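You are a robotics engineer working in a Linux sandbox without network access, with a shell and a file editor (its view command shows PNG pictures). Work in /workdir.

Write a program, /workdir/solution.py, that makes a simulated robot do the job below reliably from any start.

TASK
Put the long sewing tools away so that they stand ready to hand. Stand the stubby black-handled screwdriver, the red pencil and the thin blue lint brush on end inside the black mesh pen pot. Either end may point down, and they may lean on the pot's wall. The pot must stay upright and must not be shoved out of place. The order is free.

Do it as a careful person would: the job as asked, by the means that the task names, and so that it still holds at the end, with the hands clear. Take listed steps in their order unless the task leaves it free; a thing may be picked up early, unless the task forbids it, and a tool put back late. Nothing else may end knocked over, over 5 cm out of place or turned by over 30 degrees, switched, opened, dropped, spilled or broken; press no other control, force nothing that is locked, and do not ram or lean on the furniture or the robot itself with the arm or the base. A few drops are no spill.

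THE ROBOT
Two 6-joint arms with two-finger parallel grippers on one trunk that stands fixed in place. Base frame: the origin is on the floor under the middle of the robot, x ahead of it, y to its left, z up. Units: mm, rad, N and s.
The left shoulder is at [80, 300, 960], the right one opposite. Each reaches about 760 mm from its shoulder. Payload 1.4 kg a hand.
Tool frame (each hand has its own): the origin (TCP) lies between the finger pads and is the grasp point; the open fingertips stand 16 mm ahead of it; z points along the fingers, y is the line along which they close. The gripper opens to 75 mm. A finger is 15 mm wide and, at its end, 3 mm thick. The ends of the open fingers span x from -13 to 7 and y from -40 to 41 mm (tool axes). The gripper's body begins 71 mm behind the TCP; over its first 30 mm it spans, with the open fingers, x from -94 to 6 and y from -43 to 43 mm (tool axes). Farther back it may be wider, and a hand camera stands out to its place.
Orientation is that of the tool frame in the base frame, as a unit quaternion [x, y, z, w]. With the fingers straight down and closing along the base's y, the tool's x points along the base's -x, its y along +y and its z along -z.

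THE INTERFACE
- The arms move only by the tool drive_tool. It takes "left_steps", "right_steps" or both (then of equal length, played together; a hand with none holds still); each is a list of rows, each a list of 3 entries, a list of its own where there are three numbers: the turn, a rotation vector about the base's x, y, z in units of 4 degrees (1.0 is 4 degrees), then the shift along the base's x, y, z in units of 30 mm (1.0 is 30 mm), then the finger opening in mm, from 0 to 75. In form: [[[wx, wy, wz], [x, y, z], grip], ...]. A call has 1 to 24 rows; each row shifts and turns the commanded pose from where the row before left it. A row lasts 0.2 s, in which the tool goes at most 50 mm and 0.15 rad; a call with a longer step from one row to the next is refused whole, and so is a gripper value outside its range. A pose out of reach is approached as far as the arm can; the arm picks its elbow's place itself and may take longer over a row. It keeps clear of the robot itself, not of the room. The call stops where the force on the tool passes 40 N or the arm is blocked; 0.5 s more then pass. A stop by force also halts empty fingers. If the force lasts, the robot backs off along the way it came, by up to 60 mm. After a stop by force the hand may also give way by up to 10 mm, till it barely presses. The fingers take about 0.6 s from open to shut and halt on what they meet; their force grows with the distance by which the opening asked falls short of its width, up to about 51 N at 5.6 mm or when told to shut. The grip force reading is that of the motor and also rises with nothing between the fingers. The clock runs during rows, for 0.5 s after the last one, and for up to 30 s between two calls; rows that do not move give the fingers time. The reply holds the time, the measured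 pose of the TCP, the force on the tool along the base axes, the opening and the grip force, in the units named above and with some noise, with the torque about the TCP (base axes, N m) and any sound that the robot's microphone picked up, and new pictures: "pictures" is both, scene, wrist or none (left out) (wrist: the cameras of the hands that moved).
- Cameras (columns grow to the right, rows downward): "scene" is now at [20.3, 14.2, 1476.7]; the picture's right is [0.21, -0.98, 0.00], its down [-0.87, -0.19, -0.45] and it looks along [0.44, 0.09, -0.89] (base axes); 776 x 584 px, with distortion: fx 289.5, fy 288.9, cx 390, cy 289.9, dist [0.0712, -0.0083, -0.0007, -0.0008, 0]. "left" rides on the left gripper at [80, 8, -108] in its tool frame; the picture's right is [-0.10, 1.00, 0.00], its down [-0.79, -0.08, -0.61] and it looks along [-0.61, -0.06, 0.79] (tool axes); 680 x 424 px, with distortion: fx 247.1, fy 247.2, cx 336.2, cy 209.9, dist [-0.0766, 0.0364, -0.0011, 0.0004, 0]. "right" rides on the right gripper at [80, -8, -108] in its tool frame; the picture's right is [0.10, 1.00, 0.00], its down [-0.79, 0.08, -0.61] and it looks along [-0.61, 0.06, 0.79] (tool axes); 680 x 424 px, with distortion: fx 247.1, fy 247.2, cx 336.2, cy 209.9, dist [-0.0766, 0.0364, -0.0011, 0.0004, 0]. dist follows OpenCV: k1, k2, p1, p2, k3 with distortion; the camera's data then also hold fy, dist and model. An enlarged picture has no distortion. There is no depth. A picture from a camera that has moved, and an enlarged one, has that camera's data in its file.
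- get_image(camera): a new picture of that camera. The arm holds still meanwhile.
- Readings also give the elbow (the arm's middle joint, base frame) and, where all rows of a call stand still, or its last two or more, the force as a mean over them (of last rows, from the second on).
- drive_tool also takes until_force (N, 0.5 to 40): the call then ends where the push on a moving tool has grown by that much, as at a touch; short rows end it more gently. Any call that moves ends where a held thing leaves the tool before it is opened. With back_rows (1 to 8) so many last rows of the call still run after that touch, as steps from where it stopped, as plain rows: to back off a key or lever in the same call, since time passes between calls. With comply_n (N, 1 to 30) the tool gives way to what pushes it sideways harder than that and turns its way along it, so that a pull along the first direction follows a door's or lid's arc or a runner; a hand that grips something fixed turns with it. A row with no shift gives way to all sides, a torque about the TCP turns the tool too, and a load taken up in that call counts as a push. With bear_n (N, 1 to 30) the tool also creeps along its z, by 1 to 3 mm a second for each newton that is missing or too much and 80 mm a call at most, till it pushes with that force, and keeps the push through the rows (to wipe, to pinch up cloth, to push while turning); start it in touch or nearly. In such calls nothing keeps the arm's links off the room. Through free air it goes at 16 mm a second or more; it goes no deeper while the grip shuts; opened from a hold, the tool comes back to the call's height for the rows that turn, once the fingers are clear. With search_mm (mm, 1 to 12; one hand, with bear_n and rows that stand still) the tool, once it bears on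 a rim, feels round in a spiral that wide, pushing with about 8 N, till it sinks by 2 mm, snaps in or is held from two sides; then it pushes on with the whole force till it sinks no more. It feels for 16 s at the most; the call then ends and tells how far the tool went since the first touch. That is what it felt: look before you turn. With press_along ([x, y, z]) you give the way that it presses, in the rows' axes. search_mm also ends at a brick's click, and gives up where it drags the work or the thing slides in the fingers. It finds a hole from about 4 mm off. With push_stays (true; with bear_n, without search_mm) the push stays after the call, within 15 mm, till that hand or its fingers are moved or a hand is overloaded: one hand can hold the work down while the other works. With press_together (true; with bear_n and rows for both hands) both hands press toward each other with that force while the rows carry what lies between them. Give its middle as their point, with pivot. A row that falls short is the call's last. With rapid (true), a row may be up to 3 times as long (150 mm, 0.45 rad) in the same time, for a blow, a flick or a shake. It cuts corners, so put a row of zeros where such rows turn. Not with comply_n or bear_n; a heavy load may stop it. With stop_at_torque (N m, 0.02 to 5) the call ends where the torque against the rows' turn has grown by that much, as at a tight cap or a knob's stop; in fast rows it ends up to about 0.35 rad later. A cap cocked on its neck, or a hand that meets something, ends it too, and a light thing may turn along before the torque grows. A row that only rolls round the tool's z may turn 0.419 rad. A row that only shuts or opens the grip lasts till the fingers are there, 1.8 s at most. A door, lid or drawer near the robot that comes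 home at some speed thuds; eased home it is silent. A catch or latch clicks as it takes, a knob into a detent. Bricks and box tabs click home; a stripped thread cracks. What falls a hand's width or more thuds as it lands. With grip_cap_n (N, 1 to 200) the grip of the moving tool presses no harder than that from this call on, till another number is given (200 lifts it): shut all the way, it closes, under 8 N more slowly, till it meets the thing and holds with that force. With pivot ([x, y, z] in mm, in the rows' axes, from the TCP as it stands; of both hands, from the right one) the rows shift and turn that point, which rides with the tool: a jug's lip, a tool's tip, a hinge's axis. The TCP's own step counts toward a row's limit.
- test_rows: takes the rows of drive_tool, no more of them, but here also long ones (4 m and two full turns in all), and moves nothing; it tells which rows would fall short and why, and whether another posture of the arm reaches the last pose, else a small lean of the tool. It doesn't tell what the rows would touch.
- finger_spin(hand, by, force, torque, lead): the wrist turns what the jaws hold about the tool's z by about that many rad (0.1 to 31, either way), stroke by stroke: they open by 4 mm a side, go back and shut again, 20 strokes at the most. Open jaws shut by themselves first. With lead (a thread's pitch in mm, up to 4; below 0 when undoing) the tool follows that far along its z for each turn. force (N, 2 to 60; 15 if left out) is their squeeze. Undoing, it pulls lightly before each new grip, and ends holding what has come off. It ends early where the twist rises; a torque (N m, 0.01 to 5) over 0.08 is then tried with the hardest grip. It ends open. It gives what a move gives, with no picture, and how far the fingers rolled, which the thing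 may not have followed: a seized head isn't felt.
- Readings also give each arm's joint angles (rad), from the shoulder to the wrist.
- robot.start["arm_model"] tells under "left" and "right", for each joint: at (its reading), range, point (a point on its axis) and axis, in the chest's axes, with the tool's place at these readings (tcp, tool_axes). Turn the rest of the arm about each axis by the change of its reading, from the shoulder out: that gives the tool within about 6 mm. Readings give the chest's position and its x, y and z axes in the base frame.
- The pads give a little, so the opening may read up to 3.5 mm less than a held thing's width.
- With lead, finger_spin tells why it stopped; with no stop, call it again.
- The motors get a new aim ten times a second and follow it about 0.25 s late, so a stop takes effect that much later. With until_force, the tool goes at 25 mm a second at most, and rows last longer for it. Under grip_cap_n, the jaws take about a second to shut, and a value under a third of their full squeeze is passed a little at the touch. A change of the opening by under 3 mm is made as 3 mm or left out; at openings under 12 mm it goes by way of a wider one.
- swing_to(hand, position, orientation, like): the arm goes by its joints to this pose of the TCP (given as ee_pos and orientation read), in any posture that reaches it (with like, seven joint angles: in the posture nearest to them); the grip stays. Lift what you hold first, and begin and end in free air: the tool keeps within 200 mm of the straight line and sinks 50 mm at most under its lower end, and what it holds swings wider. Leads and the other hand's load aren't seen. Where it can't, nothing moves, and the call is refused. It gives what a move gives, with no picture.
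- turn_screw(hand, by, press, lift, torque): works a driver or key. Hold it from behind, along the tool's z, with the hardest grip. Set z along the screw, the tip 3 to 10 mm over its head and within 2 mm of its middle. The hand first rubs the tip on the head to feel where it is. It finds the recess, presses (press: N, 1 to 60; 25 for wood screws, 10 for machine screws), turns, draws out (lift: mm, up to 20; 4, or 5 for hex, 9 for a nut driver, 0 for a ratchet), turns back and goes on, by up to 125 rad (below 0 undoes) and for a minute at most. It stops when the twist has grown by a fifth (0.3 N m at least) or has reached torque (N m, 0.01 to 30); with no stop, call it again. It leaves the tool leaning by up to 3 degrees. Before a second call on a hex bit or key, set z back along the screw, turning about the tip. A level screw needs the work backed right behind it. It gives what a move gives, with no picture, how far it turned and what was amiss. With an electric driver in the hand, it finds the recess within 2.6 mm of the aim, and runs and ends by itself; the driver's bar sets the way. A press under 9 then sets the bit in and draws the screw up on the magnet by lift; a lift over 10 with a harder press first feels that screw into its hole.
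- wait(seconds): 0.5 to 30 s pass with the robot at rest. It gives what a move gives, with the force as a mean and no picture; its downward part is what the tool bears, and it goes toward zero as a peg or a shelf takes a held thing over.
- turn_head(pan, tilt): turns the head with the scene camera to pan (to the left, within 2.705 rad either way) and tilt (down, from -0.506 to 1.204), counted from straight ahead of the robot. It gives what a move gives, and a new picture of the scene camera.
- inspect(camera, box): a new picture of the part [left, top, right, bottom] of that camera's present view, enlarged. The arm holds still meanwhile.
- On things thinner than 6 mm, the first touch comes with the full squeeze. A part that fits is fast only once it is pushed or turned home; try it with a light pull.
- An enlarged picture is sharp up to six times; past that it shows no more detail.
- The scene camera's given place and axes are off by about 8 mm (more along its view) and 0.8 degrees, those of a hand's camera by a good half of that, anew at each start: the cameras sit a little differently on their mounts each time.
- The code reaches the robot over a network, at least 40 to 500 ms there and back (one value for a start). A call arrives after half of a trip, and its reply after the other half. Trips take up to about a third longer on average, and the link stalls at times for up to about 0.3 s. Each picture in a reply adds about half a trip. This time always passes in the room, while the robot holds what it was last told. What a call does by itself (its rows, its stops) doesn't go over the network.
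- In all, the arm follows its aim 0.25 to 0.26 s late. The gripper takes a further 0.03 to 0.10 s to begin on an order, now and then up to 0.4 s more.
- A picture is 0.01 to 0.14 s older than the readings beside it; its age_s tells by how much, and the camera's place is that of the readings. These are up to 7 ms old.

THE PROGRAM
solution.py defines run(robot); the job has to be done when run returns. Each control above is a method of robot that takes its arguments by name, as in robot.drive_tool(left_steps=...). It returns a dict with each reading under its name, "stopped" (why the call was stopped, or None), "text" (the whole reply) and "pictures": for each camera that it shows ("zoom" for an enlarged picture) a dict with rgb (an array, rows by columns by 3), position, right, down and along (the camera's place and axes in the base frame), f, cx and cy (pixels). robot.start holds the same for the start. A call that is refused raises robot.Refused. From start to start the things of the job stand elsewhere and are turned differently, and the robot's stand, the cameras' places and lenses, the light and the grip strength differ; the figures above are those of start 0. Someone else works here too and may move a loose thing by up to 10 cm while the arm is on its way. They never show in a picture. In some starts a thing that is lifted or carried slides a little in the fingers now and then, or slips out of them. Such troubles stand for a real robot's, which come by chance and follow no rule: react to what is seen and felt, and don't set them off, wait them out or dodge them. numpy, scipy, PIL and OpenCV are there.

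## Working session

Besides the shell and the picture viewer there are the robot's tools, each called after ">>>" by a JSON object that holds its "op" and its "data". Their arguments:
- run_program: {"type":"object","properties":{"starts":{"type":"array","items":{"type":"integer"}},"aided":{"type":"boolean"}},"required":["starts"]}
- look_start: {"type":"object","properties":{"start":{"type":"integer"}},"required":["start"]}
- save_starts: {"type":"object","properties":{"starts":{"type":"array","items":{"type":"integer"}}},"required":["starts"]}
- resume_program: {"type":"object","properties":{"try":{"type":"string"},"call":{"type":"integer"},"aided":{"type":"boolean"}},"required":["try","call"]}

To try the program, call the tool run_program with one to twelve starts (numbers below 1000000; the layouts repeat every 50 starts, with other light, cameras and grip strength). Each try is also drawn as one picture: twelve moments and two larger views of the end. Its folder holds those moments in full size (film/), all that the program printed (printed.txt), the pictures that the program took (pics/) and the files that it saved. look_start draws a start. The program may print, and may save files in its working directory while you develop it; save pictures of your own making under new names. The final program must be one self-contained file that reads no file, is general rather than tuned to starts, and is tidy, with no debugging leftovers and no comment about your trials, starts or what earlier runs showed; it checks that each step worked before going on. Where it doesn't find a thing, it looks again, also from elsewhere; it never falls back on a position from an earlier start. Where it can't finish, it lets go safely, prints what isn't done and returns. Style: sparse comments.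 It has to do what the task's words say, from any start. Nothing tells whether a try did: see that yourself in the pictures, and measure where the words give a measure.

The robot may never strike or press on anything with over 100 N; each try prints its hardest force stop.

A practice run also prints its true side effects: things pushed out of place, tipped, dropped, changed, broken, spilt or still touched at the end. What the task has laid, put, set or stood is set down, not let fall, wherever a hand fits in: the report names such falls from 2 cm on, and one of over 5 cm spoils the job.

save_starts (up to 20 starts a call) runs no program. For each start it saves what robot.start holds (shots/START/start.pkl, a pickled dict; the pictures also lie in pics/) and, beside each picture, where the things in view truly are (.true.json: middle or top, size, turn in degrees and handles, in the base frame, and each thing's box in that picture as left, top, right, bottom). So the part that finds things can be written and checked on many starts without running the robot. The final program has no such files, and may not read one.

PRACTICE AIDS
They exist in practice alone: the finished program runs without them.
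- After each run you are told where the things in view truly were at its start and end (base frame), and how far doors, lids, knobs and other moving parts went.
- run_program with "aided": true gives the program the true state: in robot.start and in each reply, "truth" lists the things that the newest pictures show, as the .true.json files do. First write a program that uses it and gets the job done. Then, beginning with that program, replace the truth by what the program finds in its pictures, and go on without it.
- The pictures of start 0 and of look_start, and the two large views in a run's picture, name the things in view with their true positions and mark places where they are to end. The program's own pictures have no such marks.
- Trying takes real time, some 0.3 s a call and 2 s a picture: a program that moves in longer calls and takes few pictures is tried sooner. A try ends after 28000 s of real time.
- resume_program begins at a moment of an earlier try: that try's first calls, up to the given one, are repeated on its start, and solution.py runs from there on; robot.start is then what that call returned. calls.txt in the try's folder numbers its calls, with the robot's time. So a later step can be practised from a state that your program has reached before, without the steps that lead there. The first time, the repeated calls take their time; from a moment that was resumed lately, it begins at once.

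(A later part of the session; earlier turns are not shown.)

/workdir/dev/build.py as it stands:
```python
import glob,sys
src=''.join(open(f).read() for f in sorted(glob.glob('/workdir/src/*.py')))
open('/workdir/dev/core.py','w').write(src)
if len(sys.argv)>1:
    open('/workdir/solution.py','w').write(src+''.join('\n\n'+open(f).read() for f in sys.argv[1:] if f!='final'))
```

View /workdir/runs/028_start35/film.png

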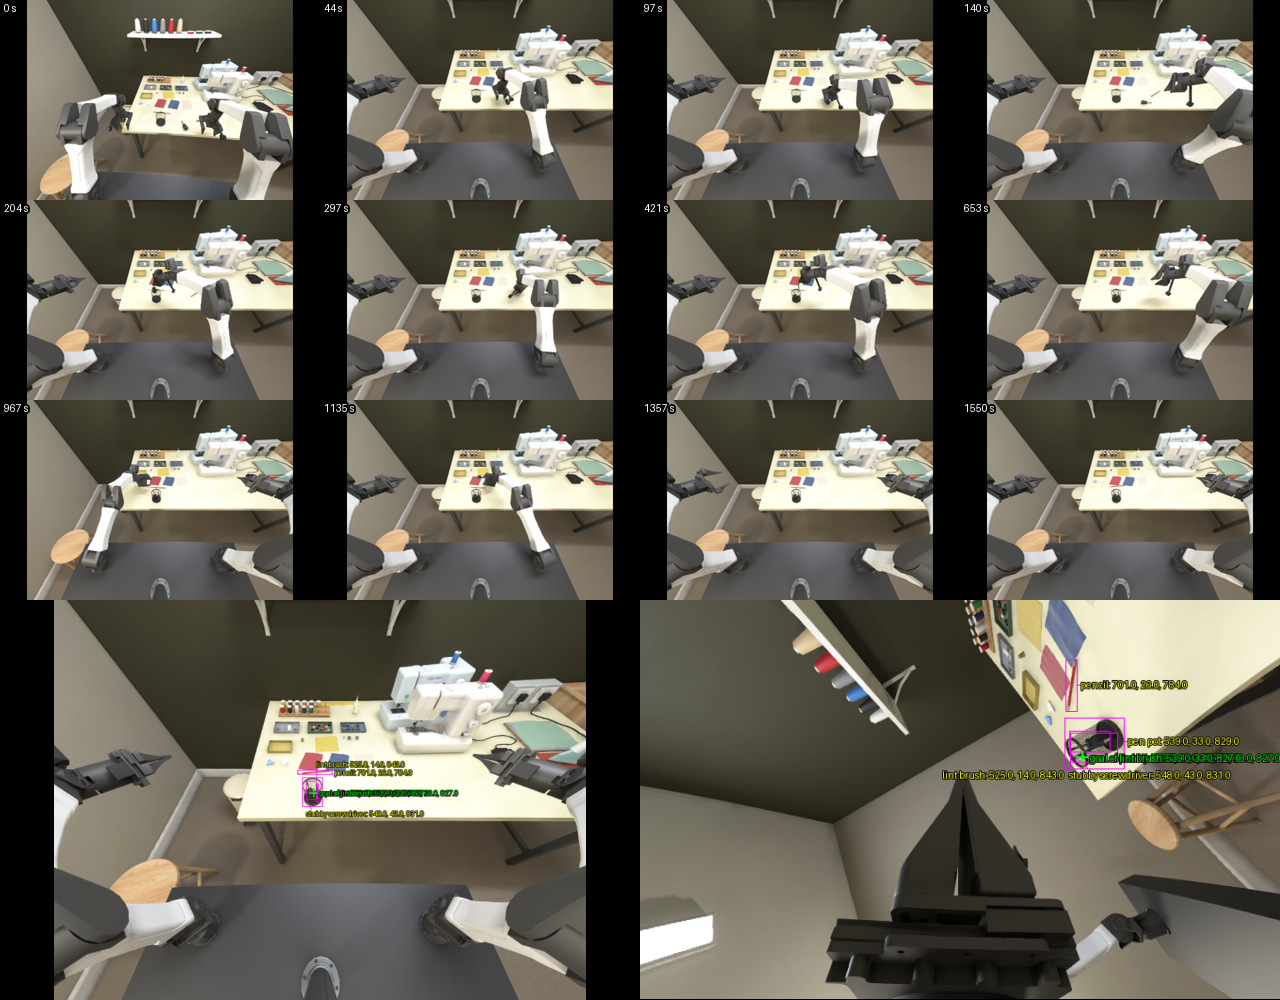

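```bash
cd /workdir && cat src/c_plan.py
```

```text
# ---------------------------------------------------------------- planning

HOVER = 56.0       # of the fingertips over the table
VIEWING = 60.0     # the opening meanwhile
EDGE_ROOM = 100.0  # from the table's edge to a carried tool
OVER_POT = 112.0   # of a tool's lower end over the pot's floor


def placed(balls, pose):
    return np.column_stack([pose.place(balls[:, :3]), balls[:, 3]])


def all_balls(rods):
    return np.vstack([np.empty((0, 4))] + [tool.balls(rod) for tool, rod in rods.items()])


def gap_between(these, those):
    if not len(these) or not len(those):
        return np.inf
    return (norm(these[:, None, :3] - those[:, :3]) - these[:, 3:] - those[:, 3]).min()


def gap_to_pot(balls, foot):
    return (np.maximum(norm(balls[:, :2] - foot[:2]) - POT_OUTER, balls[:, 2] - POT_RIM) - balls[:, 3]).min()


def gap_to_wall(balls, foot):
    """From the pot's wall, on either side of it."""
    aside = np.abs(norm(balls[:, :2] - foot[:2]) - (POT_INNER + POT_OUTER) / 2) - (POT_OUTER - POT_INNER) / 2
    return (np.hypot(np.maximum(aside, 0), np.maximum(balls[:, 2] - POT_RIM, 0)) - balls[:, 3]).min()


def gap_to_table(balls):
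    return (balls[:, 2] - balls[:, 3]).min() - TABLE


@dataclass
class Scene:
    """What the head has seen."""
    views: list
    foot: np.ndarray     # of the pot
    standing: dict       # tool: its rod, counted from the pot's foot
    lying: dict = field(default_factory=dict)   # tool: its rod
    scores: dict = field(default_factory=dict)  # of the lying tools' fits

    def shift(self, by):
        self.foot = self.foot + by
        self.lying = {tool: rod.shifted(by) for tool, rod in self.lying.items()}
        for view in self.views:
            view.camera = view.camera.shifted(by)

    def is_bare(self, points):
        found = np.array([view.sample(points * (X + Y) + TABLE * Z) for view in self.views])
        seen = found[..., SEEN] > 0.99
        return seen.any(0) & ~(seen & (found[..., :SEEN].max(-1) > -0.15)).any(0)

    def edge(self):
        """The x at which the table's top begins; its front face looks like 16 mm more of it."""
        rows = np.arange(280, 520, 4)
        bare = self.is_bare(grid(rows, span(300, 20), [0])).reshape(len(rows), -1).mean(1)
        return 16 + rows[np.argmax(np.minimum.accumulate(bare[::-1])[::-1] > 0.3)]

    def contents(self):
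        return all_balls({tool: rod.shifted(self.foot) for tool, rod in self.standing.items()})

    def others(self, but):
        return all_balls({tool: rod for tool, rod in self.lying.items() if tool is not but})

    def pot_gap(self, balls):
        return min(gap_to_pot(balls, self.foot), gap_between(balls, self.contents()))

    def gap(self, balls, but):
        """How clear the balls stay of the pot and, with a lesser demand, of the lying tools."""
        return min(self.pot_gap(balls), gap_between(balls, self.others(but)) + 10)


@dataclass
class Grasp:
    side: str
    tool: Tool
    station: float
    way: int      # 1: the hand's x points to the tool's working end
    pitch: float
    lean: float = 0.0

    @property
    def width(self):
        return 2 * self.tool.radius(self.station)

    @property
    def opening(self):
        return min(max(self.width + 20, 32) + 26 * abs(self.lean), 75.0)

    @property
    def tip(self):
        """The point between the fingertips that goes under the tool's axis; it is nearer to the lower finger."""
        return np.array([np.interp(self.pitch, [-0.2, 0.2], [FINGER_FRONT, FINGER_HEEL]), 13 * self.lean, FINGER_END])

    def is_like(self, other):
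        return ((type(self), self.side, self.tool, self.way) == (type(other), other.side, other.tool, other.way)
                and abs(self.pitch - other.pitch) < 10 * DEG and abs(self.lean - other.lean) < 10 * DEG)

    def pose(self, rod):
        R = hand_axes(bearing(self.way * rod.d), self.pitch, self.lean)
        height = TABLE + (self.opening / 2 - abs(self.tip[1])) * abs(np.sin(self.lean))
        return Pose(rod.at(self.station) * (X + Y) + height * Z - R @ self.tip, R)

    def hover(self, rod, scene):
        """Above the grasp and clear of the pot, if possible with the tool in view between the fingers."""
        rise = HOVER + (VIEWING - self.opening) / 2 * abs(np.sin(self.lean))
        above = self.pose(rod).shifted(rise * Z)
        aside = -rise * np.tan(self.lean) * np.cross(Z, heading(bearing(self.way * rod.d)))
        away = unit((above.place(-60 * (X + Z)) - scene.foot) * (X + Y))
        poses = (above.shifted(share * aside + back * away) for share in (1, 0.5, 0) for back in (0, 10, 20, 30))
        return max(poses, key=lambda pose: (joint_room(self.side, pose) > 0,
                                            min(scene.pot_gap(placed(hand_balls(VIEWING), pose)), 40)))

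    def held(self):
        along = np.array([np.cos(self.pitch), 0, np.sin(self.pitch)])
        crossing = self.tip * (X + Z) + self.tool.axis_height * np.cross(Y, along)
        return Rod(crossing - self.station * self.way * along, self.way * along)

    def level(self):
        return replace(self, lean=0.0)

    def room(self, rod):
        pose = self.pose(rod)
        return joint_room(self.side, pose, pose.shifted(HOVER * Z))

    def gap(self, rod, scene):
        return scene.gap(placed(hand_balls(self.opening), self.pose(rod)), self.tool)


class Stroke(Grasp):
    """Shut fingertips that are set down beyond a tool, to draw it nearer."""
    opening = 0.0

    @property
    def tip(self):
        return super().tip * (X + Z)

    def inward(self, rod):
        across = unit(np.cross(Z, rod.d))
        return across * np.sign(across @ (arm_root(self.side) - rod.c))

    def pose(self, rod):
        beyond = 10 + self.width / 2 * np.tan(np.pi / 4 + abs(self.lean) / 2)
        return super().pose(rod.shifted(-beyond * self.inward(rod)))


def pot_grasps(tool, sides, pitches, leans=(0,)):
    """Grasps from which the tool can go straight into the pot."""
    return [Grasp(side, tool, station, 1 if station < 0 else -1, pitch * DEG, lean * DEG)
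            for pitch, lean, station, side in itertools.product(pitches, leans, tool.holds, sides)]


def plan_pot_grasp(tool, scene, sides, failed):
    def worth(grasp):
        return (min(grasp.room(rod), 0.3) + grasp.pitch - 1.5 * abs(grasp.lean) + min(grasp.gap(rod, scene), 50) / 200
                - 0.2 * sum(map(grasp.is_like, failed)))

    rod = scene.lying[tool]
    grasps = pot_grasps(tool, sides, tool.pitches, (0, -7, 7))
    return max((grasp for grasp in grasps if grasp.room(rod) > 0.09 and grasp.gap(rod, scene) > 18
                and sum(map(grasp.is_like, failed)) < 3), key=worth, default=None)


def free_lies(tool, scene, sides):
    """Poses on the bare table from which the tool can be taken for the pot, the easy and near ones first."""
    rod, edge = scene.lying[tool], scene.edge()
    rows = grid(edge + np.arange(45, 230, 15), span(380, 20), np.arange(0, 360, 15) * DEG)
    centres, axes = np.column_stack([rows[:, :2], np.full(len(rows), TABLE + tool.axis_height)]), heading(rows[:, 2])
    effort = (norm(centres - rod.c) + 40 * np.abs(wrap(rows[:, 2] - bearing(rod.d)))
              + 2 * np.maximum(edge + EDGE_ROOM - rows[:, 0], 0))
    for margin, room, twist, pitches in ((45, 0.2, 20, tool.pitches[:1]), (36, 0.15, 12, tool.pitches[:2]),
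                                         (27, 0.11, 0, tool.pitches)):
        along, aside = grid(span(tool.half + margin / 2, 15), span(margin, margin / 3)).T
        points = centres[:, None] + along[:, None] * axes[:, None] + aside[:, None] * np.cross(Z, axes)[:, None]
        nearest = rod.at(np.clip((points - rod.c) @ rod.d, -tool.half, tool.half))
        vacated = norm(points - nearest) < tool.axis_height + 18
        free = ((scene.is_bare(points) | vacated) & (points[..., 0] > edge)).all(1)
        grasps = pot_grasps(tool, sides, pitches)
        for i in np.flatnonzero(free)[np.argsort(effort[free])]:
            lie = Rod(centres[i], axes[i])
            askew = [Rod(lie.c, heading(rows[i, 2] + angle * DEG)) for angle in (-twist, twist)]
            if any(all(grasp.room(rod) > room for rod in askew) and grasp.gap(lie, scene) > margin + 5
                   for grasp in grasps) and scene.gap(tool.balls(lie), tool) > margin + 5:
                yield lie


def plan_lie(grasp, lies, scene):
    level = grasp.level()
    return next((lie for lie in lies if level.room(lie) > 0.1 and level.gap(lie, scene) > 40), None)


def plan_pull(stroke, scene):
    """Where a stroke should leave the tool: as well within a level hand's reach as the free room allows."""
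    tool, rod = stroke.tool, scene.lying[stroke.tool]
    hand, edge = placed(hand_balls(0), stroke.pose(rod)), scene.edge()

    def ease(lie):
        grasps = (Grasp(side, tool, tool.handles[0], way, pitch * DEG)
                  for side, way, pitch in itertools.product(SIDES, (1, -1), (0, -15, -30)))
        return max(min(grasp.room(lie), 0.25, grasp.gap(lie, scene) / 200) for grasp in grasps)

    def is_free(pull):
        swept = np.vstack([tool.balls(rod), hand])
        return ((rod.c + pull)[0] > edge + 70 and joint_room(stroke.side, stroke.pose(rod.shifted(pull))) > 0.05
                and scene.gap(swept + np.append(pull + 35 * unit(pull), 0), tool) > min(scene.gap(swept, tool) - 1, 22))

    ways = heading(bearing(stroke.inward(rod)) + np.array([0, -20, 20]) * DEG)
    pulls = [pull for way in ways for pull in itertools.takewhile(is_free, np.outer(np.arange(10, 141, 15), way))]
    return max((rod.shifted(pull) for pull in pulls if norm(pull) > 30), default=None,
               key=lambda lie: ease(lie) - norm(lie.c - rod.c) / 3000 + (lie.c - rod.c) @ ways[0] / 4000)


def plan_shift(tool, scene, sides, failed):
    """A grasp or a stroke that reaches the tool where it lies, and a handier place for it."""
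    def awkward(grasp):
        if isinstance(grasp, Stroke):
            askew = 0.5 + 0.3 * abs(grasp.lean) + abs(grasp.station - tool.rest) / 150
        else:
            askew = np.interp(abs(grasp.lean) / (1.6 if tool.fat else 1), [0, 12 * DEG, 48 * DEG], [0, 0.3, 2.5])
        return (askew + 0.5 * abs(grasp.pitch - 0.1) + abs(grasp.station - tool.handles[0]) / 250
                - np.interp(grasp.room(rod), [0, 0.06, 0.16], [0, 0.3, 0.43]) - min(grasp.gap(rod, scene), 25) / 25
                + 0.15 * sum(map(grasp.is_like, failed)))

    rod = scene.lying[tool]
    leans = (0, 4, -4, 8, -8, 12, -12, 18, -18, 24, -24, 32, -32, 40, -40, 48, -48)
    grasps = [kind(side, tool, station, way, pitch * DEG, lean * DEG) for kind, side, station, way, pitch, lean
              in itertools.product((Grasp, Stroke), SIDES, tool.handles, (1, -1), range(-36, 25, 6), leans)]
    grasps = [grasp for grasp in grasps if grasp.room(rod) > 0.02 and grasp.gap(rod, scene) > 4
              and gap_to_table(placed(HAND_BODY, grasp.pose(rod))) > 8]
    lies = list(itertools.islice(free_lies(tool, scene, sides), 300))
    plans = ((grasp, plan_pull(grasp, scene) if isinstance(grasp, Stroke) else plan_lie(grasp, lies, scene))
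             for grasp in sorted(grasps, key=awkward))
    return next((plan for plan in plans if plan[1]), (None, None))


def pointing(yaw, slant):
    """The hand with its fingers that far from straight down, toward yaw, and its camera below."""
    return hand_axes(yaw + np.pi, -slant)


@dataclass
class Entry:
    """How a held tool goes into the pot."""
    yaw: float
    slant: float        # of the fingers, at the end
    swing: float        # by this much more they slant above the pot, where the arm would be overstretched
    end: np.ndarray     # the lower end, in the tool frame
    spot: np.ndarray    # where that end meets the floor, from the pot's foot
    down: np.ndarray    # the way in

    def aim(self, foot, height):
        """Where the lower end is while it is that high over the pot's floor."""
        return foot + self.spot + height * self.down / self.down[2]

    def pose(self, foot, height):
        R = pointing(self.yaw, self.slant + self.swing * ramp(height, 20, 100))
        return Pose(self.aim(foot, height) - R @ self.end, R)

    def room(self, side, foot):
        return joint_room(side, *(self.pose(foot, height) for height in (0, 30, OVER_POT + 24)))


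def approach(side, yaw, end, foot, edge):
    """A pose short of the pot and over the table, with the tool's lower end above the pot's contents."""
    R = pointing(yaw, 45 * DEG)
    ahead = max(min(edge + EDGE_ROOM - foot[0], 25), -110 * np.cos(yaw))
    aside = outward(side) * np.sqrt(110 ** 2 - ahead ** 2)
    near = Pose(foot + POT_TOP + (ahead, aside, 55) - R @ end, R)
    poses = (near.shifted(back * unit((arm_root(side) - foot) * (X + Y))) for back in range(0, 160, 20))
    return next((pose for pose in poses if joint_room(side, pose) > 0.1), near)


def entries(side, tool, held, yaw, foot):
    """Ways in at the pot's middle, the best first; the screwdriver leans so that the fingers clear the rim."""
    way, end = lower_end(tool, held)
    upright = np.arccos(way * held.d[2])
    for lean in (10, 6, 14, 2, 18, 24, -4) if tool.fat else (0, 7, -7, 14):
        slant = min(upright - lean * DEG, 76 * DEG)
        down = -Z if tool.fat else way * pointing(yaw, slant) @ held.d
        swings = [Entry(yaw, slant, min(swing * DEG, 80 * DEG - slant), end, (POT_FLOOR - TABLE) * Z, down)
                  for swing in (0, 7, 14, 21)]
        yield max(swings, key=lambda entry: min(entry.room(side, foot), 0.13))


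def plan_heading(side, tool, held, scene, least):
    """Where the fingers should point at the pot, with the head's view of it left free; None if out of reach."""
    foot, eye, edge = scene.foot, scene.views[0].camera.p, scene.edge()
    farther = foot + 14 * (Z + unit((foot - arm_root(side)) * (X + Y)))

    def worth(yaw):
        short = approach(side, yaw, lower_end(tool, held)[1], foot, edge)
        rooms = np.array([entry.room(side, farther) for entry in entries(side, tool, held, yaw, farther)])
        if min(rooms.max(), joint_room(side, short)) < least:
            return -np.inf
        ease = (3 * np.minimum(rooms, 0.13) - 0.06 * np.arange(len(rooms)))[rooms >= least].max()
        aside = -outward(side) * wrap(yaw - bearing(foot - eye))
        return ease - 0.6 * abs(aside - 60 * DEG) - max(edge + 70 - short.place(held.c)[0], 0) / 150

    yaw = max(-outward(side) * np.arange(0, 121, 7.5) * DEG, key=worth)
    return yaw if worth(yaw) > -np.inf else None


def plan_entry(side, tool, held, yaw, scene, foot, avoid):
    """The lean and the spot on the floor that keep the tool and the hand clearest of pot and contents."""
    ways = list(entries(side, tool, held, yaw, foot))
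    rooms = [entry.room(side, foot) for entry in ways]
    ways = [entry for entry, room in zip(ways, rooms) if room >= min(max(rooms), 0.06)]
    contents, hand, body = scene.contents(), hand_balls(20), tool.balls(held)
    fingers = as_balls(np.vstack(finger_points(15, np.arange(FINGER_END, -62, -2))))

    def worth(entry):
        poses = [entry.pose(scene.foot, height) for height in ((0, 35, 70, 100) if tool.fat else (0, 40))]
        swept, last = np.vstack([placed(body, pose) for pose in poses]), poses[0]
        wall = gap_to_wall(swept, scene.foot)
        clear = min(wall, gap_to_wall(placed(fingers, last), scene.foot) + 1, gap_between(swept, contents) + 3,
                    gap_between(placed(hand, last), contents) + 8, gap_to_table(placed(hand, last)) - 10,
                    *(norm(entry.aim(0, 70) - point) for point in avoid))
        return clear + 0.25 * (entry.spot @ heading(yaw) if tool.fat else wall)

    shifts = grid(span(28, 4), span(28, 4), [0]) * (0.5 if tool.fat else 1)
    shifts = shifts[norm(shifts) <= shifts.max()]
    return max((replace(way, spot=way.spot + shift) for way in ways for shift in shifts), key=worth)
```

```bash
cd /workdir && cat src/d_arm.py; cat dev/hook.py
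```

```text
# ---------------------------------------------------------------- moving

GRIP_FORCE = 25
# Joint angles of a free left arm: out of the head's way, with the hand's camera on the table's middle.
LOOKOUTS = np.array([[0.7, -0.23, 1.96, 0.54, -1.23, 1.76], [0.55, -0.3, 1.7, 0.75, -0.95, 1.7]])


class Setback(Exception):
    """A step went wrong; the job goes on from a fresh look."""


class Arm:
    def __init__(self, robot, side):
        self.robot, self.side = robot, side
        self._read(robot.start)
        self.command, self.grip = self.pose, 75.0
        self.whole = View(robot.start["pictures"][side], 300)
        self.lens = Pose(self.pose.local(self.whole.camera.p), self.pose.R.T @ self.whole.camera.R)
        self.mount, self.mount_score = np.zeros(3), 0.3
        self.lookouts = [forward(side, q) for q in LOOKOUTS * (1 if side == "left" else MIRROR)]
        self.table = TABLE + 4  # its height by this arm's readings
        self.grasp = self.tool = self.held = None

    def _read(self, reply):
        self.pose = Pose(np.array(reply[f"{self.side}_ee_pos"], float),
                         Rotation.from_quat(reply[f"{self.side}_orientation"]).as_matrix())
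        self.opening = reply[f"{self.side}_width"]
        self.borne = reply[f"{self.side}_ft_force"][2]

    def balls(self):
        hand = hand_balls(self.opening)
        return np.vstack([hand, self.tool.balls(self.held)]) if self.tool else hand

    def is_holding(self):
        return self.tool is not None and 0.6 * self.grasp.width - 2.5 < self.opening < self.grasp.width + 5

    def follow(self, poses, grips=None):
        """Sends the poses as rows, each with its opening or else with the present one."""
        steps = [(step, grip) for a, b, grip in zip([self.command] + poses, poses, grips or itertools.repeat(self.grip))
                 for step in a.steps_to(b, 40, 0.14)]
        for first in range(0, len(steps), 24):
            part = [(self.command, None)] + steps[first:first + 24]
            rows = [[(rotvec(b.R @ a.R.T) / (4 * DEG)).tolist(), ((b.p - a.p) / 30).tolist(), float(grip)]
                    for (a, _), (b, grip) in zip(part, part[1:])]
            reply = self.robot.drive_tool(**{f"{self.side}_steps": rows}, grip_cap_n=GRIP_FORCE)
            self._read(reply)
            self.command = self.pose if reply["stopped"] else part[-1][0]
            if self.tool and not self.is_holding():
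                name, self.tool = self.tool.name, None
                raise Setback(f"the {name} is not in the fingers")
            if reply["stopped"]:
                raise Setback(reply["stopped"])

        self.grip = opening
        self.follow([self.command] * 2)

    def line(self, goal, step=12.0):
        self.follow(self.command.steps_to(goal, step, 0.06))

    def shift(self, by, step=12.0):
        self.line(self.command.shifted(by), step)

    def travel(self, goal, scene=None):
        """Goes by the joints, arching over the table and the pot, with a load kept back from the table's edge."""
        start, stop = inverse(self.side, self.command), inverse(self.side, goal)
        balls, edge = self.balls(), scene.edge() if self.tool else None

        def path(arch, bulge, shares):
            joints = start + shares[:, None] * (stop - start)
            humps = np.sin(np.pi / 2 * np.minimum(4 * np.minimum(shares, 1 - shares), 1))
            joints[:, 1] -= arch * humps
            return [forward(self.side, q).shifted(bulge * hump * X) for q, hump in zip(joints, humps)]

        def gap(pose):
            there = placed(balls, pose)
            return min(gap_to_table(there) - 10, scene.gap(there, self.tool) if scene else np.inf)

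        def fault(arch, bulge):
            shares = np.linspace(0, 1, 31)
            poses = path(arch, bulge, shares)
            gaps = np.array([gap(pose) for pose in poses])
            wanted = np.minimum(40, np.minimum(gaps[0] + 120 * shares, gaps[-1] + 120 * (1 - shares)) - 4)
            total = max((wanted - gaps).max(), 0) + (40 if self.tool else 1) * arch + bulge / 200
            if self.tool:
                inland = np.array([pose.place(self.held.at(self.tool.rest))[0] for pose in poses]) - edge
                strain = min(joint_room(self.side, poses[0], poses[-1]), 0.04) - joint_room(self.side, *poses)
                total += 0.1 * np.maximum(EDGE_ROOM - inland, 0).mean() + 300 * max(strain, 0)
            return total

        arch, bulge = min(itertools.product(0.8 * np.linspace(0, 1, 11) ** 1.5, range(0, 121 if self.tool else 1, 30)),
                          key=lambda shape: fault(*shape))
        fine = np.linspace(0, 1, 121)
        poses = path(arch, bulge, fine)
        least = np.abs(stop - start).max() / 11
        rows = np.cumsum([0] + [max(norm(b.p - a.p) / 28, norm(rotvec(b.R @ a.R.T)) / 0.1, least)
                                for a, b in zip(poses, poses[1:])])
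        count = int(rows[-1]) + 3
        pace = np.minimum(np.minimum(np.arange(1, count + 1), np.arange(count, 0, -1)), 3) / 3
        done = np.cumsum(pace) / pace.sum() * rows[-1]
        self.follow(path(arch, bulge, np.interp(done, rows, fine)))

    def reach(self, goal, point, tolerance=2.0, tries=5):
        """Moves straight until the readings show that point of the hand at its goal, short of overstretching."""
        for attempt in range(tries):
            error = goal.place(point) - self.pose.place(point)
            rotation = rotvec(goal.R @ self.pose.R.T) * (attempt < 2)
            if norm(error) < tolerance and norm(rotation) < 2 * DEG:
                return
            aims = [self.command.turned(turn(share * rotation), self.command.place(point)).shifted(share * error)
                    for share in (1, 0.75, 0.5, 0.25)]
            self.line(max(aims, key=lambda aim: min(joint_room(self.side, aim), -0.025)))

    def lower(self, point, path, height, step=4.0):
        """Brings the point down to that height, the hand following path(z); True if something bears it before."""
        stalled, axes = 0.0, path(self.pose.place(point)[2]).R
        while stalled < (7 if self.borne > 2.5 else 15):
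            here = self.pose.place(point)
            if here[2] < height + 1:
                return False
            drop = min(step, max(here[2] - height, 3))
            now, then = path(here[2]), path(here[2] - drop)
            drift = np.clip((now.place(point) - here) * (X + Y) * (0.6 if stalled < 3 else 0), -3, 3)
            turned, axes = self.command.turned(then.R @ axes.T, self.command.place(point)), then.R
            self.line(turned.shifted(then.place(point) - now.place(point) + drift))
            sunk = here[2] - self.pose.place(point)[2]
            stalled = stalled + drop - max(sunk, 0) if sunk < 0.4 * drop else 0.0
        return True

    def touch_down(self, point, goal):
        """Lowers the hand from above its goal until the table bears it; False if it doesn't."""
        height = goal.place(point)[2]
        self.reach(goal.shifted(38 * Z), point, 3.0, 3)
        self.shift(-14 * Z)
        if not self.lower(point, lambda z: goal.shifted((z - height) * Z), height - 25):
            return False
        self.table = (self.table + np.clip(self.fingertip_level(), TABLE - 6, TABLE + 14)) / 2
        return True

    def lift(self, height, step=12.0):
        """Goes up, and toward the shoulder as far as the arm is overstretched."""
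        inward = unit((arm_root(self.side) - self.command.p) * (X + Y))
        goals = [self.command.shifted(height * Z + back * inward) for back in range(0, 41, 5)]
        self.line(max(goals, key=lambda goal: min(joint_room(self.side, goal), 0)), step)

    def let_go(self, opening):
        """Opens, gives the tool time to settle, and draws the fingers off it backward and upward."""
        self.tool = None
        self.set_grip(opening)
        self.follow([self.command] * 3)
        self.shift(32 * unit(Z - self.pose.R[:, 2]), 6.0)
        self.lift(42)

    def fingertip_level(self):
        return self.pose.place(np.vstack(finger_points(self.opening, [FINGER_END])))[:, 2].min()

    def camera(self):
        return Pose(self.pose.place(self.lens.p), self.pose.R @ self.lens.R)

    def look(self, distance, calibrate=False):
        view = View(self.robot.get_image(camera=self.side)["pictures"][self.side], distance)
        view.camera = self.camera()
        if calibrate:
            mount, score = fit_mount(view, self.pose, self.opening)
            if score > self.mount_score:
                self.mount, self.mount_score = mount, score
        view.camera = view.camera.shifted(self.pose.R @ self.mount)
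        view.hide_hand(self.pose, self.opening)
        return view

    def zoom(self, points):
        self.whole.camera = self.camera()
        return zoom(self.robot, self.side, self.whole, points)
import pickle as _pk, traceback as _tb
np.set_printoptions(precision=1, suppress=True)
_T, _V, _L, _S = [], [], [], {'n': 0, 'depth': 0, 'truth': {}, 't': 0}
_NAME = {'screwdriver': 'stubby screwdriver', 'lint brush': 'lint brush', 'pencil': 'pencil'}
def _say(*a):
    _T.append(f"[{_S['n']}] " + ' '.join(f'{x:.2f}' if isinstance(x, float) else str(x) for x in a))
    if _S.get('live'): open('trace.txt', 'a').write(_T[-1] + '\n')
_D = []
def _flush(keep):
    while len(_V) > keep:
        v = _V.pop(0)
        e = cv2.Canny((v.maps[..., 3] * 255).astype(np.uint8), 50, 100); im = v.im.copy(); im[e > 0] = (255, 200, 0)
        cv2.imwrite(f'v{v.id:02d}.jpg', im, [cv2.IMWRITE_JPEG_QUALITY, 88])
        _D.append(dict(n=v.n, args=getattr(v, 'args', None), distance=v.distance, camera=(v.camera.p, v.camera.R), truth=v.truth, pic={**v.pic, 'rgb': cv2.imencode('.png', v.pic['rgb'])[1]}))
class _Robot:
    def __init__(s, r): s._r = r; s.Refused = r.Refused; s.start = r.start; s._note('start', {}, r.start)
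    def _note(s, n, k, r):
        for t in r.get('truth') or []: _S['truth'][t['name']] = t
        _L.append((_S['n'], n, k, {a: b for a, b in r.items() if a not in ('pictures',)}))
        if r.get('stopped'): _say('STOPPED', r['stopped'][:150])
        for line in r.get('text', '').split('\n'):
            if 'sound' in line or 'thud' in line or 'heard' in line: _say('SOUND', line)
    def __getattr__(s, n):
        def f(**k):
            _S['n'] += 1; r = getattr(s._r, n)(**k); s._note(n, k, r); return r
        return f
_vi = View.__init__
def _vinit(s, picture, distance):
    if _S.get('live'): _flush(7)
    _vi(s, picture, distance); s.id = len(_V) + len(_D); s.pic = picture; s.distance = distance; s.im = picture['rgb'][..., ::-1].copy(); s.n = _S['n']; s.truth = dict(_S['truth']); _V.append(s)
View.__init__ = _vinit
def _poly(v, pts, col): cv2.polylines(v.im, [np.round(np.clip(v.project(pts), -3000, 3000) * 8).astype(np.int32)], False, col, 1, cv2.LINE_AA, 3)
def _rod(v, tool, rod, col=(0, 255, 0)):
    s, r = np.array(tool.profile).T; a = unit(np.cross(rod.d, rod.c - v.camera.p))
    _poly(v, np.vstack([rod.at(s) + r[:, None] * a, (rod.at(s) - r[:, None] * a)[::-1], rod.at(s[:1]) + r[0] * a]), col)
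def _pot(v, f):
    for h, r in ((98, 40.5), (0, 40.5)): _poly(v, f + h * Z + r * heading(np.arange(41) * 9 * DEG), (0, 255, 255))
def _tr(name):
    t = _S['truth'].get(name); return f"true {t['centre']} yaw {t['yaw']} tilt {t['tilt']}" if t else ''
def _wrap(name, after):
    f = globals()[name]
    def g(*a, **k):
        _S['depth'] += 1
        try: r = f(*a, **k)
        finally: _S['depth'] -= 1
        if _S['depth'] == 0: after(r, *a)
        return r
    globals()[name] = g
def _rodfit(name):
    def after(r, v, tool, *a):
        if name == 'find_lying' and r[0] is not None and v.pic.get('dist') is None and not is_plain(v, tool, r[0], 0.29, 0.5): return
        if r[0] is None:
            if v.pic.get('dist') is not None or name == 'find_standing': _say(name, f'v{v.id}', tool.name, None, float(r[1]))
            return
        extra = ''
        if name in ('fit_slide', 'fit_hanging', 'fit_lying'):
            _rod(v, tool, a[0], (255, 0, 255)); extra = f'moved {r[0].c - a[0].c} {rotvec(Rotation.align_vectors(r[0].d[None], a[0].d[None])[0].as_matrix()) / DEG}'
        _rod(v, tool, r[0]); _say(name, f'v{v.id}', tool.name, r[0].c, f'yaw {bearing(r[0].d) / DEG:.0f} tilt {np.arccos(abs(r[0].d[2])) / DEG:.0f} score {r[1]:.1f} q', *map(float, tool_quality(v, tool, r[0])), extra, _tr(_NAME[tool.name]) if name in ('find_standing', 'find_lying') else '')
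    return after
for _n in ('find_lying', 'fit_lying'): _wrap(_n, _rodfit(_n))
def _carried(r, views, tool, held, hand):
    a, b = held.carried(hand), r[0]; e = lower_end(tool, held)[0] * tool.half
    for v in views:
        v.im[..., 2] = np.maximum(v.im[..., 2], (v.maps[..., 0] + .5) * 160); _rod(v, tool, a, (255, 0, 255)); _rod(v, tool, b); v.args = (tool.name, held.c, held.d, hand.p, hand.R)
    t = _S['truth']; err = b.c - _S['job'].scene.foot - (np.array(t[_NAME[tool.name]]['centre']) - np.array(t['pen pot']['centre'][:2] + [780])) if t else ''
    _say('carried', f'v{views[0].id}', 'score', float(r[1]), 'turn', (np.cross(a.d, b.d) @ hand.R) / DEG, 'tip moved', b.at(e) - a.at(e), 'ERR', err)
def _standing(r, views, tool, way, foot):
    if r[0]:
        for v in views: _rod(v, tool, r[0])
    t = _S['truth']; err = r[0].c - foot - (np.array(t[_NAME[tool.name]]['centre']) - np.array(t['pen pot']['centre'][:2] + [780])) if t and r[0] else ''
    _say('standing', [v.id for v in views], tool.name, 'score', float(r[1]), *((r[0].c - foot, 'lean', round(np.arccos(abs(r[0].d[2])) / DEG), [round(float(tool_score(v, tool, r[0].c[None], r[0].d[None])[0])) for v in views]) if r[0] else ()), 'ERR', err)
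    for v in views: _S.setdefault('feet', {})[v.id] = foot
_wrap('find_standing', _standing)
def _tilted(r, v, foot, reach):
    for h in (98, 0): _poly(v, r[0] + POT_TOP + ((h - 98) * Z + 40.5 * heading(np.arange(41) * 9 * DEG)) @ turn(r[1]).T, (0, 255, 255))
    _say('side', f'v{v.id}', r[0] - foot, r[1][:2] / DEG, float(r[2]))
_wrap('find_tilted_pot', _tilted)
_ji = Job.__init__
Job.__init__ = lambda s, r: (_S.update(job=s), _ji(s, r))[1]
_wrap('fit_carried', _carried)
View.__deepcopy__ = lambda s, m: (lambda c: (c.__dict__.update(s.__dict__), setattr(c, 'maps', s.maps.copy()), c)[-1])(object.__new__(View))
_wrap('find_pot', lambda r, v, *a: (_pot(v, r[0]), r[1] > .36 and len(a[0]) > 9000 and v.pic.get('dist') is None or _say('find_pot', f'v{v.id}', r[0], float(r[1]))))
_wrap('fit_mount', lambda r, v, *a: _say('mount', f'v{v.id}', r[0], float(r[1])))
def _g(g): return g and f'{type(g).__name__} {g.side} s{g.station} w{g.way} p{g.pitch / DEG:.0f} l{g.lean / DEG:.0f}'
_wrap('plan_pot_grasp', lambda r, *a: r and _say('POT GRASP', a[0].name, _g(r), 'room', float(r.room(a[1].lying[a[0]])), 'gap', float(r.gap(a[1].lying[a[0]], a[1]))))
_wrap('plan_shift', lambda r, *a: _say('SHIFT', a[0].name, _g(r[0]), r[1] and (r[1].c[:2].tolist(), round(bearing(r[1].d) / DEG), round(r[0].room(a[1].lying[a[0]]), 2), round(r[0].gap(a[1].lying[a[0]], a[1])))))
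_wrap('plan_entry', lambda r, *a: _say('entry yaw', round(a[3] / DEG), 'slant', round(r.slant / DEG), '+', round(r.swing / DEG), 'lean', round((np.arccos(lower_end(a[1], a[2])[0] * a[2].d[2]) - r.slant) / DEG), 'spot', r.spot, 'end', r.end, 'room', float(r.room(a[0], a[5]))))
def _meth(cls, name, after):
    f = getattr(cls, name)
    def g(s, *a, **k):
        r = f(s, *a, **k); after(r, s, *a); return r
    setattr(cls, name, g)
_meth(Arm, 'lower', lambda r, s, p, aim, h, *a: _say('lower', r, 'at', s.pose.place(p), 'off', (s.pose.place(p) - aim(s.pose.place(p)[2]).place(p))[:2], 'to', float(h), 'tips', float(s.fingertip_level()), 'F', s.borne))
_meth(Arm, 'reach', lambda r, s, g, p, *a: norm(g.place(p) - s.pose.place(p)) > 2.5 and _say('reach err', s.pose.place(p) - g.place(p)))
_meth(Arm, 'set_grip', lambda r, s, o: _say('grip', float(o), '->', s.opening))
_meth(Job, 'line_up', lambda r, s, arm, *a: r[0] and _say('line_up bias', r[1] - s.scene.foot, 'w', arm.opening))
_meth(Job, 'pick', lambda r, s, arm, g, *a: _say('picked', arm.held.c, round(np.arctan2(arm.held.d[2], arm.held.d[0]) / DEG), 'plan', g.held().c, 'offset', s.offset[:2], 'w', arm.opening))
_si = Setback.__init__
Setback.__init__ = lambda s, m: (_si(s, m), _say('SETBACK', m))[0]
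_run = run
def run(robot):
    _S['live'] = True
    try: _run(_Robot(robot))
    except Exception: _say(_tb.format_exc()); print(_tb.format_exc()[-400:])
    finally:
        _flush(0)
        _pk.dump({'calls': _L, 'views': _D}, open('log.pkl', 'wb'))
```

```bash
cd /workdir && cp solution.py solution_v6_final.py && python3 dev/build.py dev/hook.py && ls dev && cat dev/t19.py && ls runs/028_start35/pics | grep png | awk -F_ '{print $1"_"$2}' | grep -v zoom | tr '\n' ' '
```

```text
align.py
bench.py
bench2.py
build.py
calls.py
common.py
core.py
core_v2.py
e1.py
ed.py
exp1.py
exp2.py
fitcam.py
hook.py
ik.py
ins.py
kin.py
ls.py
m0.png
m1.png
mk_slip.py
mont.py
pot.py
reach.py
replay.py
rv.py
slips.py
t.png
t1.py
t10.py
t11.py
t12.py
t13.py
t14.py
t15.py
t16.py
t17.py
t18.py
t19.py
t2.png
t2.py
t20.py
t21.py
t22.py
t23.py
t24.py
t25.py
t26.py
t27.py
t28.py
t3.py
t4.py
t5.py
t6.py
t7.py
t8.py
t9.py
tile.py
tr.py
truecam.py
from core import *
import json,time,sys
N={'stubby screwdriver':SCREWDRIVER,'lint brush':BRUSH,'pencil':PENCIL}
class V: camera=Pose(np.array([33,0,1488.]),np.eye(3))
jig=float(sys.argv[1]);rng=np.random.default_rng(int(jig))
for i in map(int,sys.argv[2:]) if len(sys.argv)>2 else range(30):
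    T={t['name']:t for t in json.load(open(f'shots/{i}/pics/000_scene.true.json'))['things']}
    foot=np.array(T['pen pot']['centre'][:2]+[TABLE]);edge=T['marking chalk']['centre'][0]-334
    sc=Scene([V],foot,{},{N[n]:Rod(np.array(T[n]['centre'][:2]+[TABLE+N[n].axis_height]),heading(T[n]['yaw']*DEG)) for n in N})
    m=np.zeros((1000,1200),np.uint8);m[int(edge)-16:int(edge)+270,:1000]=1;cv2.circle(m,(int(foot[1]+600),int(foot[0])),45,0,-1)
    sc.is_bare=lambda p:m[p[...,0].astype(int),p[...,1].astype(int)+600]>0
    job=Job.__new__(Job);job.scene=sc;o=[];t0=time.time()
    for tool in TOOLS:
        for _ in range(50):
            r=sc.lying[tool];r=Rod(r.c+jig*heading(rng.uniform(0,7)),turn(rng.normal(0,jig/300)*Z)@r.d)
            if sc.gap(tool.balls(r),tool)>20 and edge+20<tool.balls(r)[:,0].min() and tool.balls(r)[:,0].max()<edge+280: sc.lying[tool]=r;break
        sides=job.reaching_sides(tool);txt=''
        for _ in range(5):
            rod=sc.lying[tool];g=plan_pot_grasp(tool,sc,sides,[])
            if g: break
            g,lie=plan_shift(tool,sc,sides,[])
            if g is None: txt+=f'NONE {rod.c[:2].round()} {bearing(rod.d)/DEG:.0f}';break
            txt+=f'{type(g).__name__[0]}{g.side[0]} s{g.station} p{g.pitch/DEG:.0f} l{g.lean/DEG:.0f} r{g.room(rod):.2f} g{g.gap(rod,sc):.0f}'+(f' pull{norm(lie.c-rod.c):.0f}' if isinstance(g,Stroke) else '')+'; '
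            sc.lying[tool]=lie
        o.append(txt);del sc.lying[tool]
    print(str(i).ljust(2),' | '.join(o),round(time.time()-t0),flush=True)
000_left.png 000_right.png 000_scene.png 011_scene.png 016_right.png 024_right.png 038_right.png 057_right.png 091_right.png 104_right.png 164_right.png 177_right.png 191_right.png 209_right.png 245_right.png 257_right.png 316_right.png 330_right.png 337_left.png 352_right.png 366_right.png 368_right.png 382_right.png 397_left.png 407_left.png 422_left.png 434_left.png 449_left.png 468_left.png 483_right.png 497_left.png 511_right.png 524_left.png 538_left.png 552_right.png 565_left.png 579_right.png 590_right.png 605_left.png 611_right.png 627_right.png 
```

>>> {"op": "run_program", "data": {"starts": [35], "aided": true}}

```text
start 35: the program ran to its end; ended at 1594 s after 663 calls; force stops 0; side effects: none; picture: runs/029_start35/film.png
truly, at the start (base frame, mm): stubby screwdriver middle [517.0, -166.0, 796.0], turned 20.0 degrees; pen pot middle [539.0, 33.0, 829.0], turned -170.0 degrees; pencil middle [648.0, 29.0, 784.0], turned -94.0 degrees; lint brush middle [601.0, -335.0, 784.0], turned 124.0 degrees; marking chalk middle [774.0, 261.0, 783.0], turned -70.0 degrees; calico swatch middle [774.0, -233.0, 780.0], its own corners [[707.0, -181.0, 781.0], [711.0, -280.0, 780.0], [840.0, -282.0, 780.0], [835.0, -184.0, 781.0]], 100% lying open; marking chalk middle [771.0, 189.0, 783.0], turned -20.0 degrees; denim swatch middle [773.0, -94.0, 781.0], its own corners [[721.0, -28.0, 781.0], [700.0, -124.0, 781.0], [824.0, -157.0, 781.0], [845.0, -61.0, 781.0]], 100% lying open
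truly, at the end (base frame, mm): stubby screwdriver middle [540.0, 35.0, 831.0], turned -70.0 degrees; pen pot middle [539.0, 33.0, 829.0], turned -171.0 degrees; pencil middle [558.0, 37.0, 857.0], turned 50.0 degrees; lint brush middle [524.0, 13.0, 843.0], turned -17.0 degrees
truly, parts that move: front machine presser foot slides from 0 (shut) to 9 (open) mm: -0 at the start, -0 to -0 on the way, -0 at the end; tweezers leg turns from 0 (shut) to 3 (open) degrees: -0 at the start, -0 to -0 on the way, -0 at the end; front machine tension dial turns from 0 (shut) to 200 (open) degrees: 80 at the start, 80 to 80 on the way, 80 at the end; front machine reverse lever slides from 0 (shut) to 13 (open) mm: -0 at the start, -0 to -0 on the way, -0 at the end; front machine stitch length dial turns from 0 (shut) to 120 (open) degrees: 40 at the start, 40 to 40 on the way, 40 at the end
Trying again: the screwdriver is not in the fingers
Trying again: the lint brush is not between the fingers
Trying again: the pencil may have been moved
Trying again: the pencil may have been moved
Trying again: the pencil may have been moved
Trying again: the pencil may have been moved
Trying again: the pencil may have been moved
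Trying again: the pencil may have been moved
Trying again: the pencil may have been moved
Trying again: the pencil may have been moved
Trying again: the pencil may have been moved
Trying again: the pencil may have been moved
Trying again: the pencil may have been moved
Trying again: the pencil may have been moved
All three tools stand in the pot.
```

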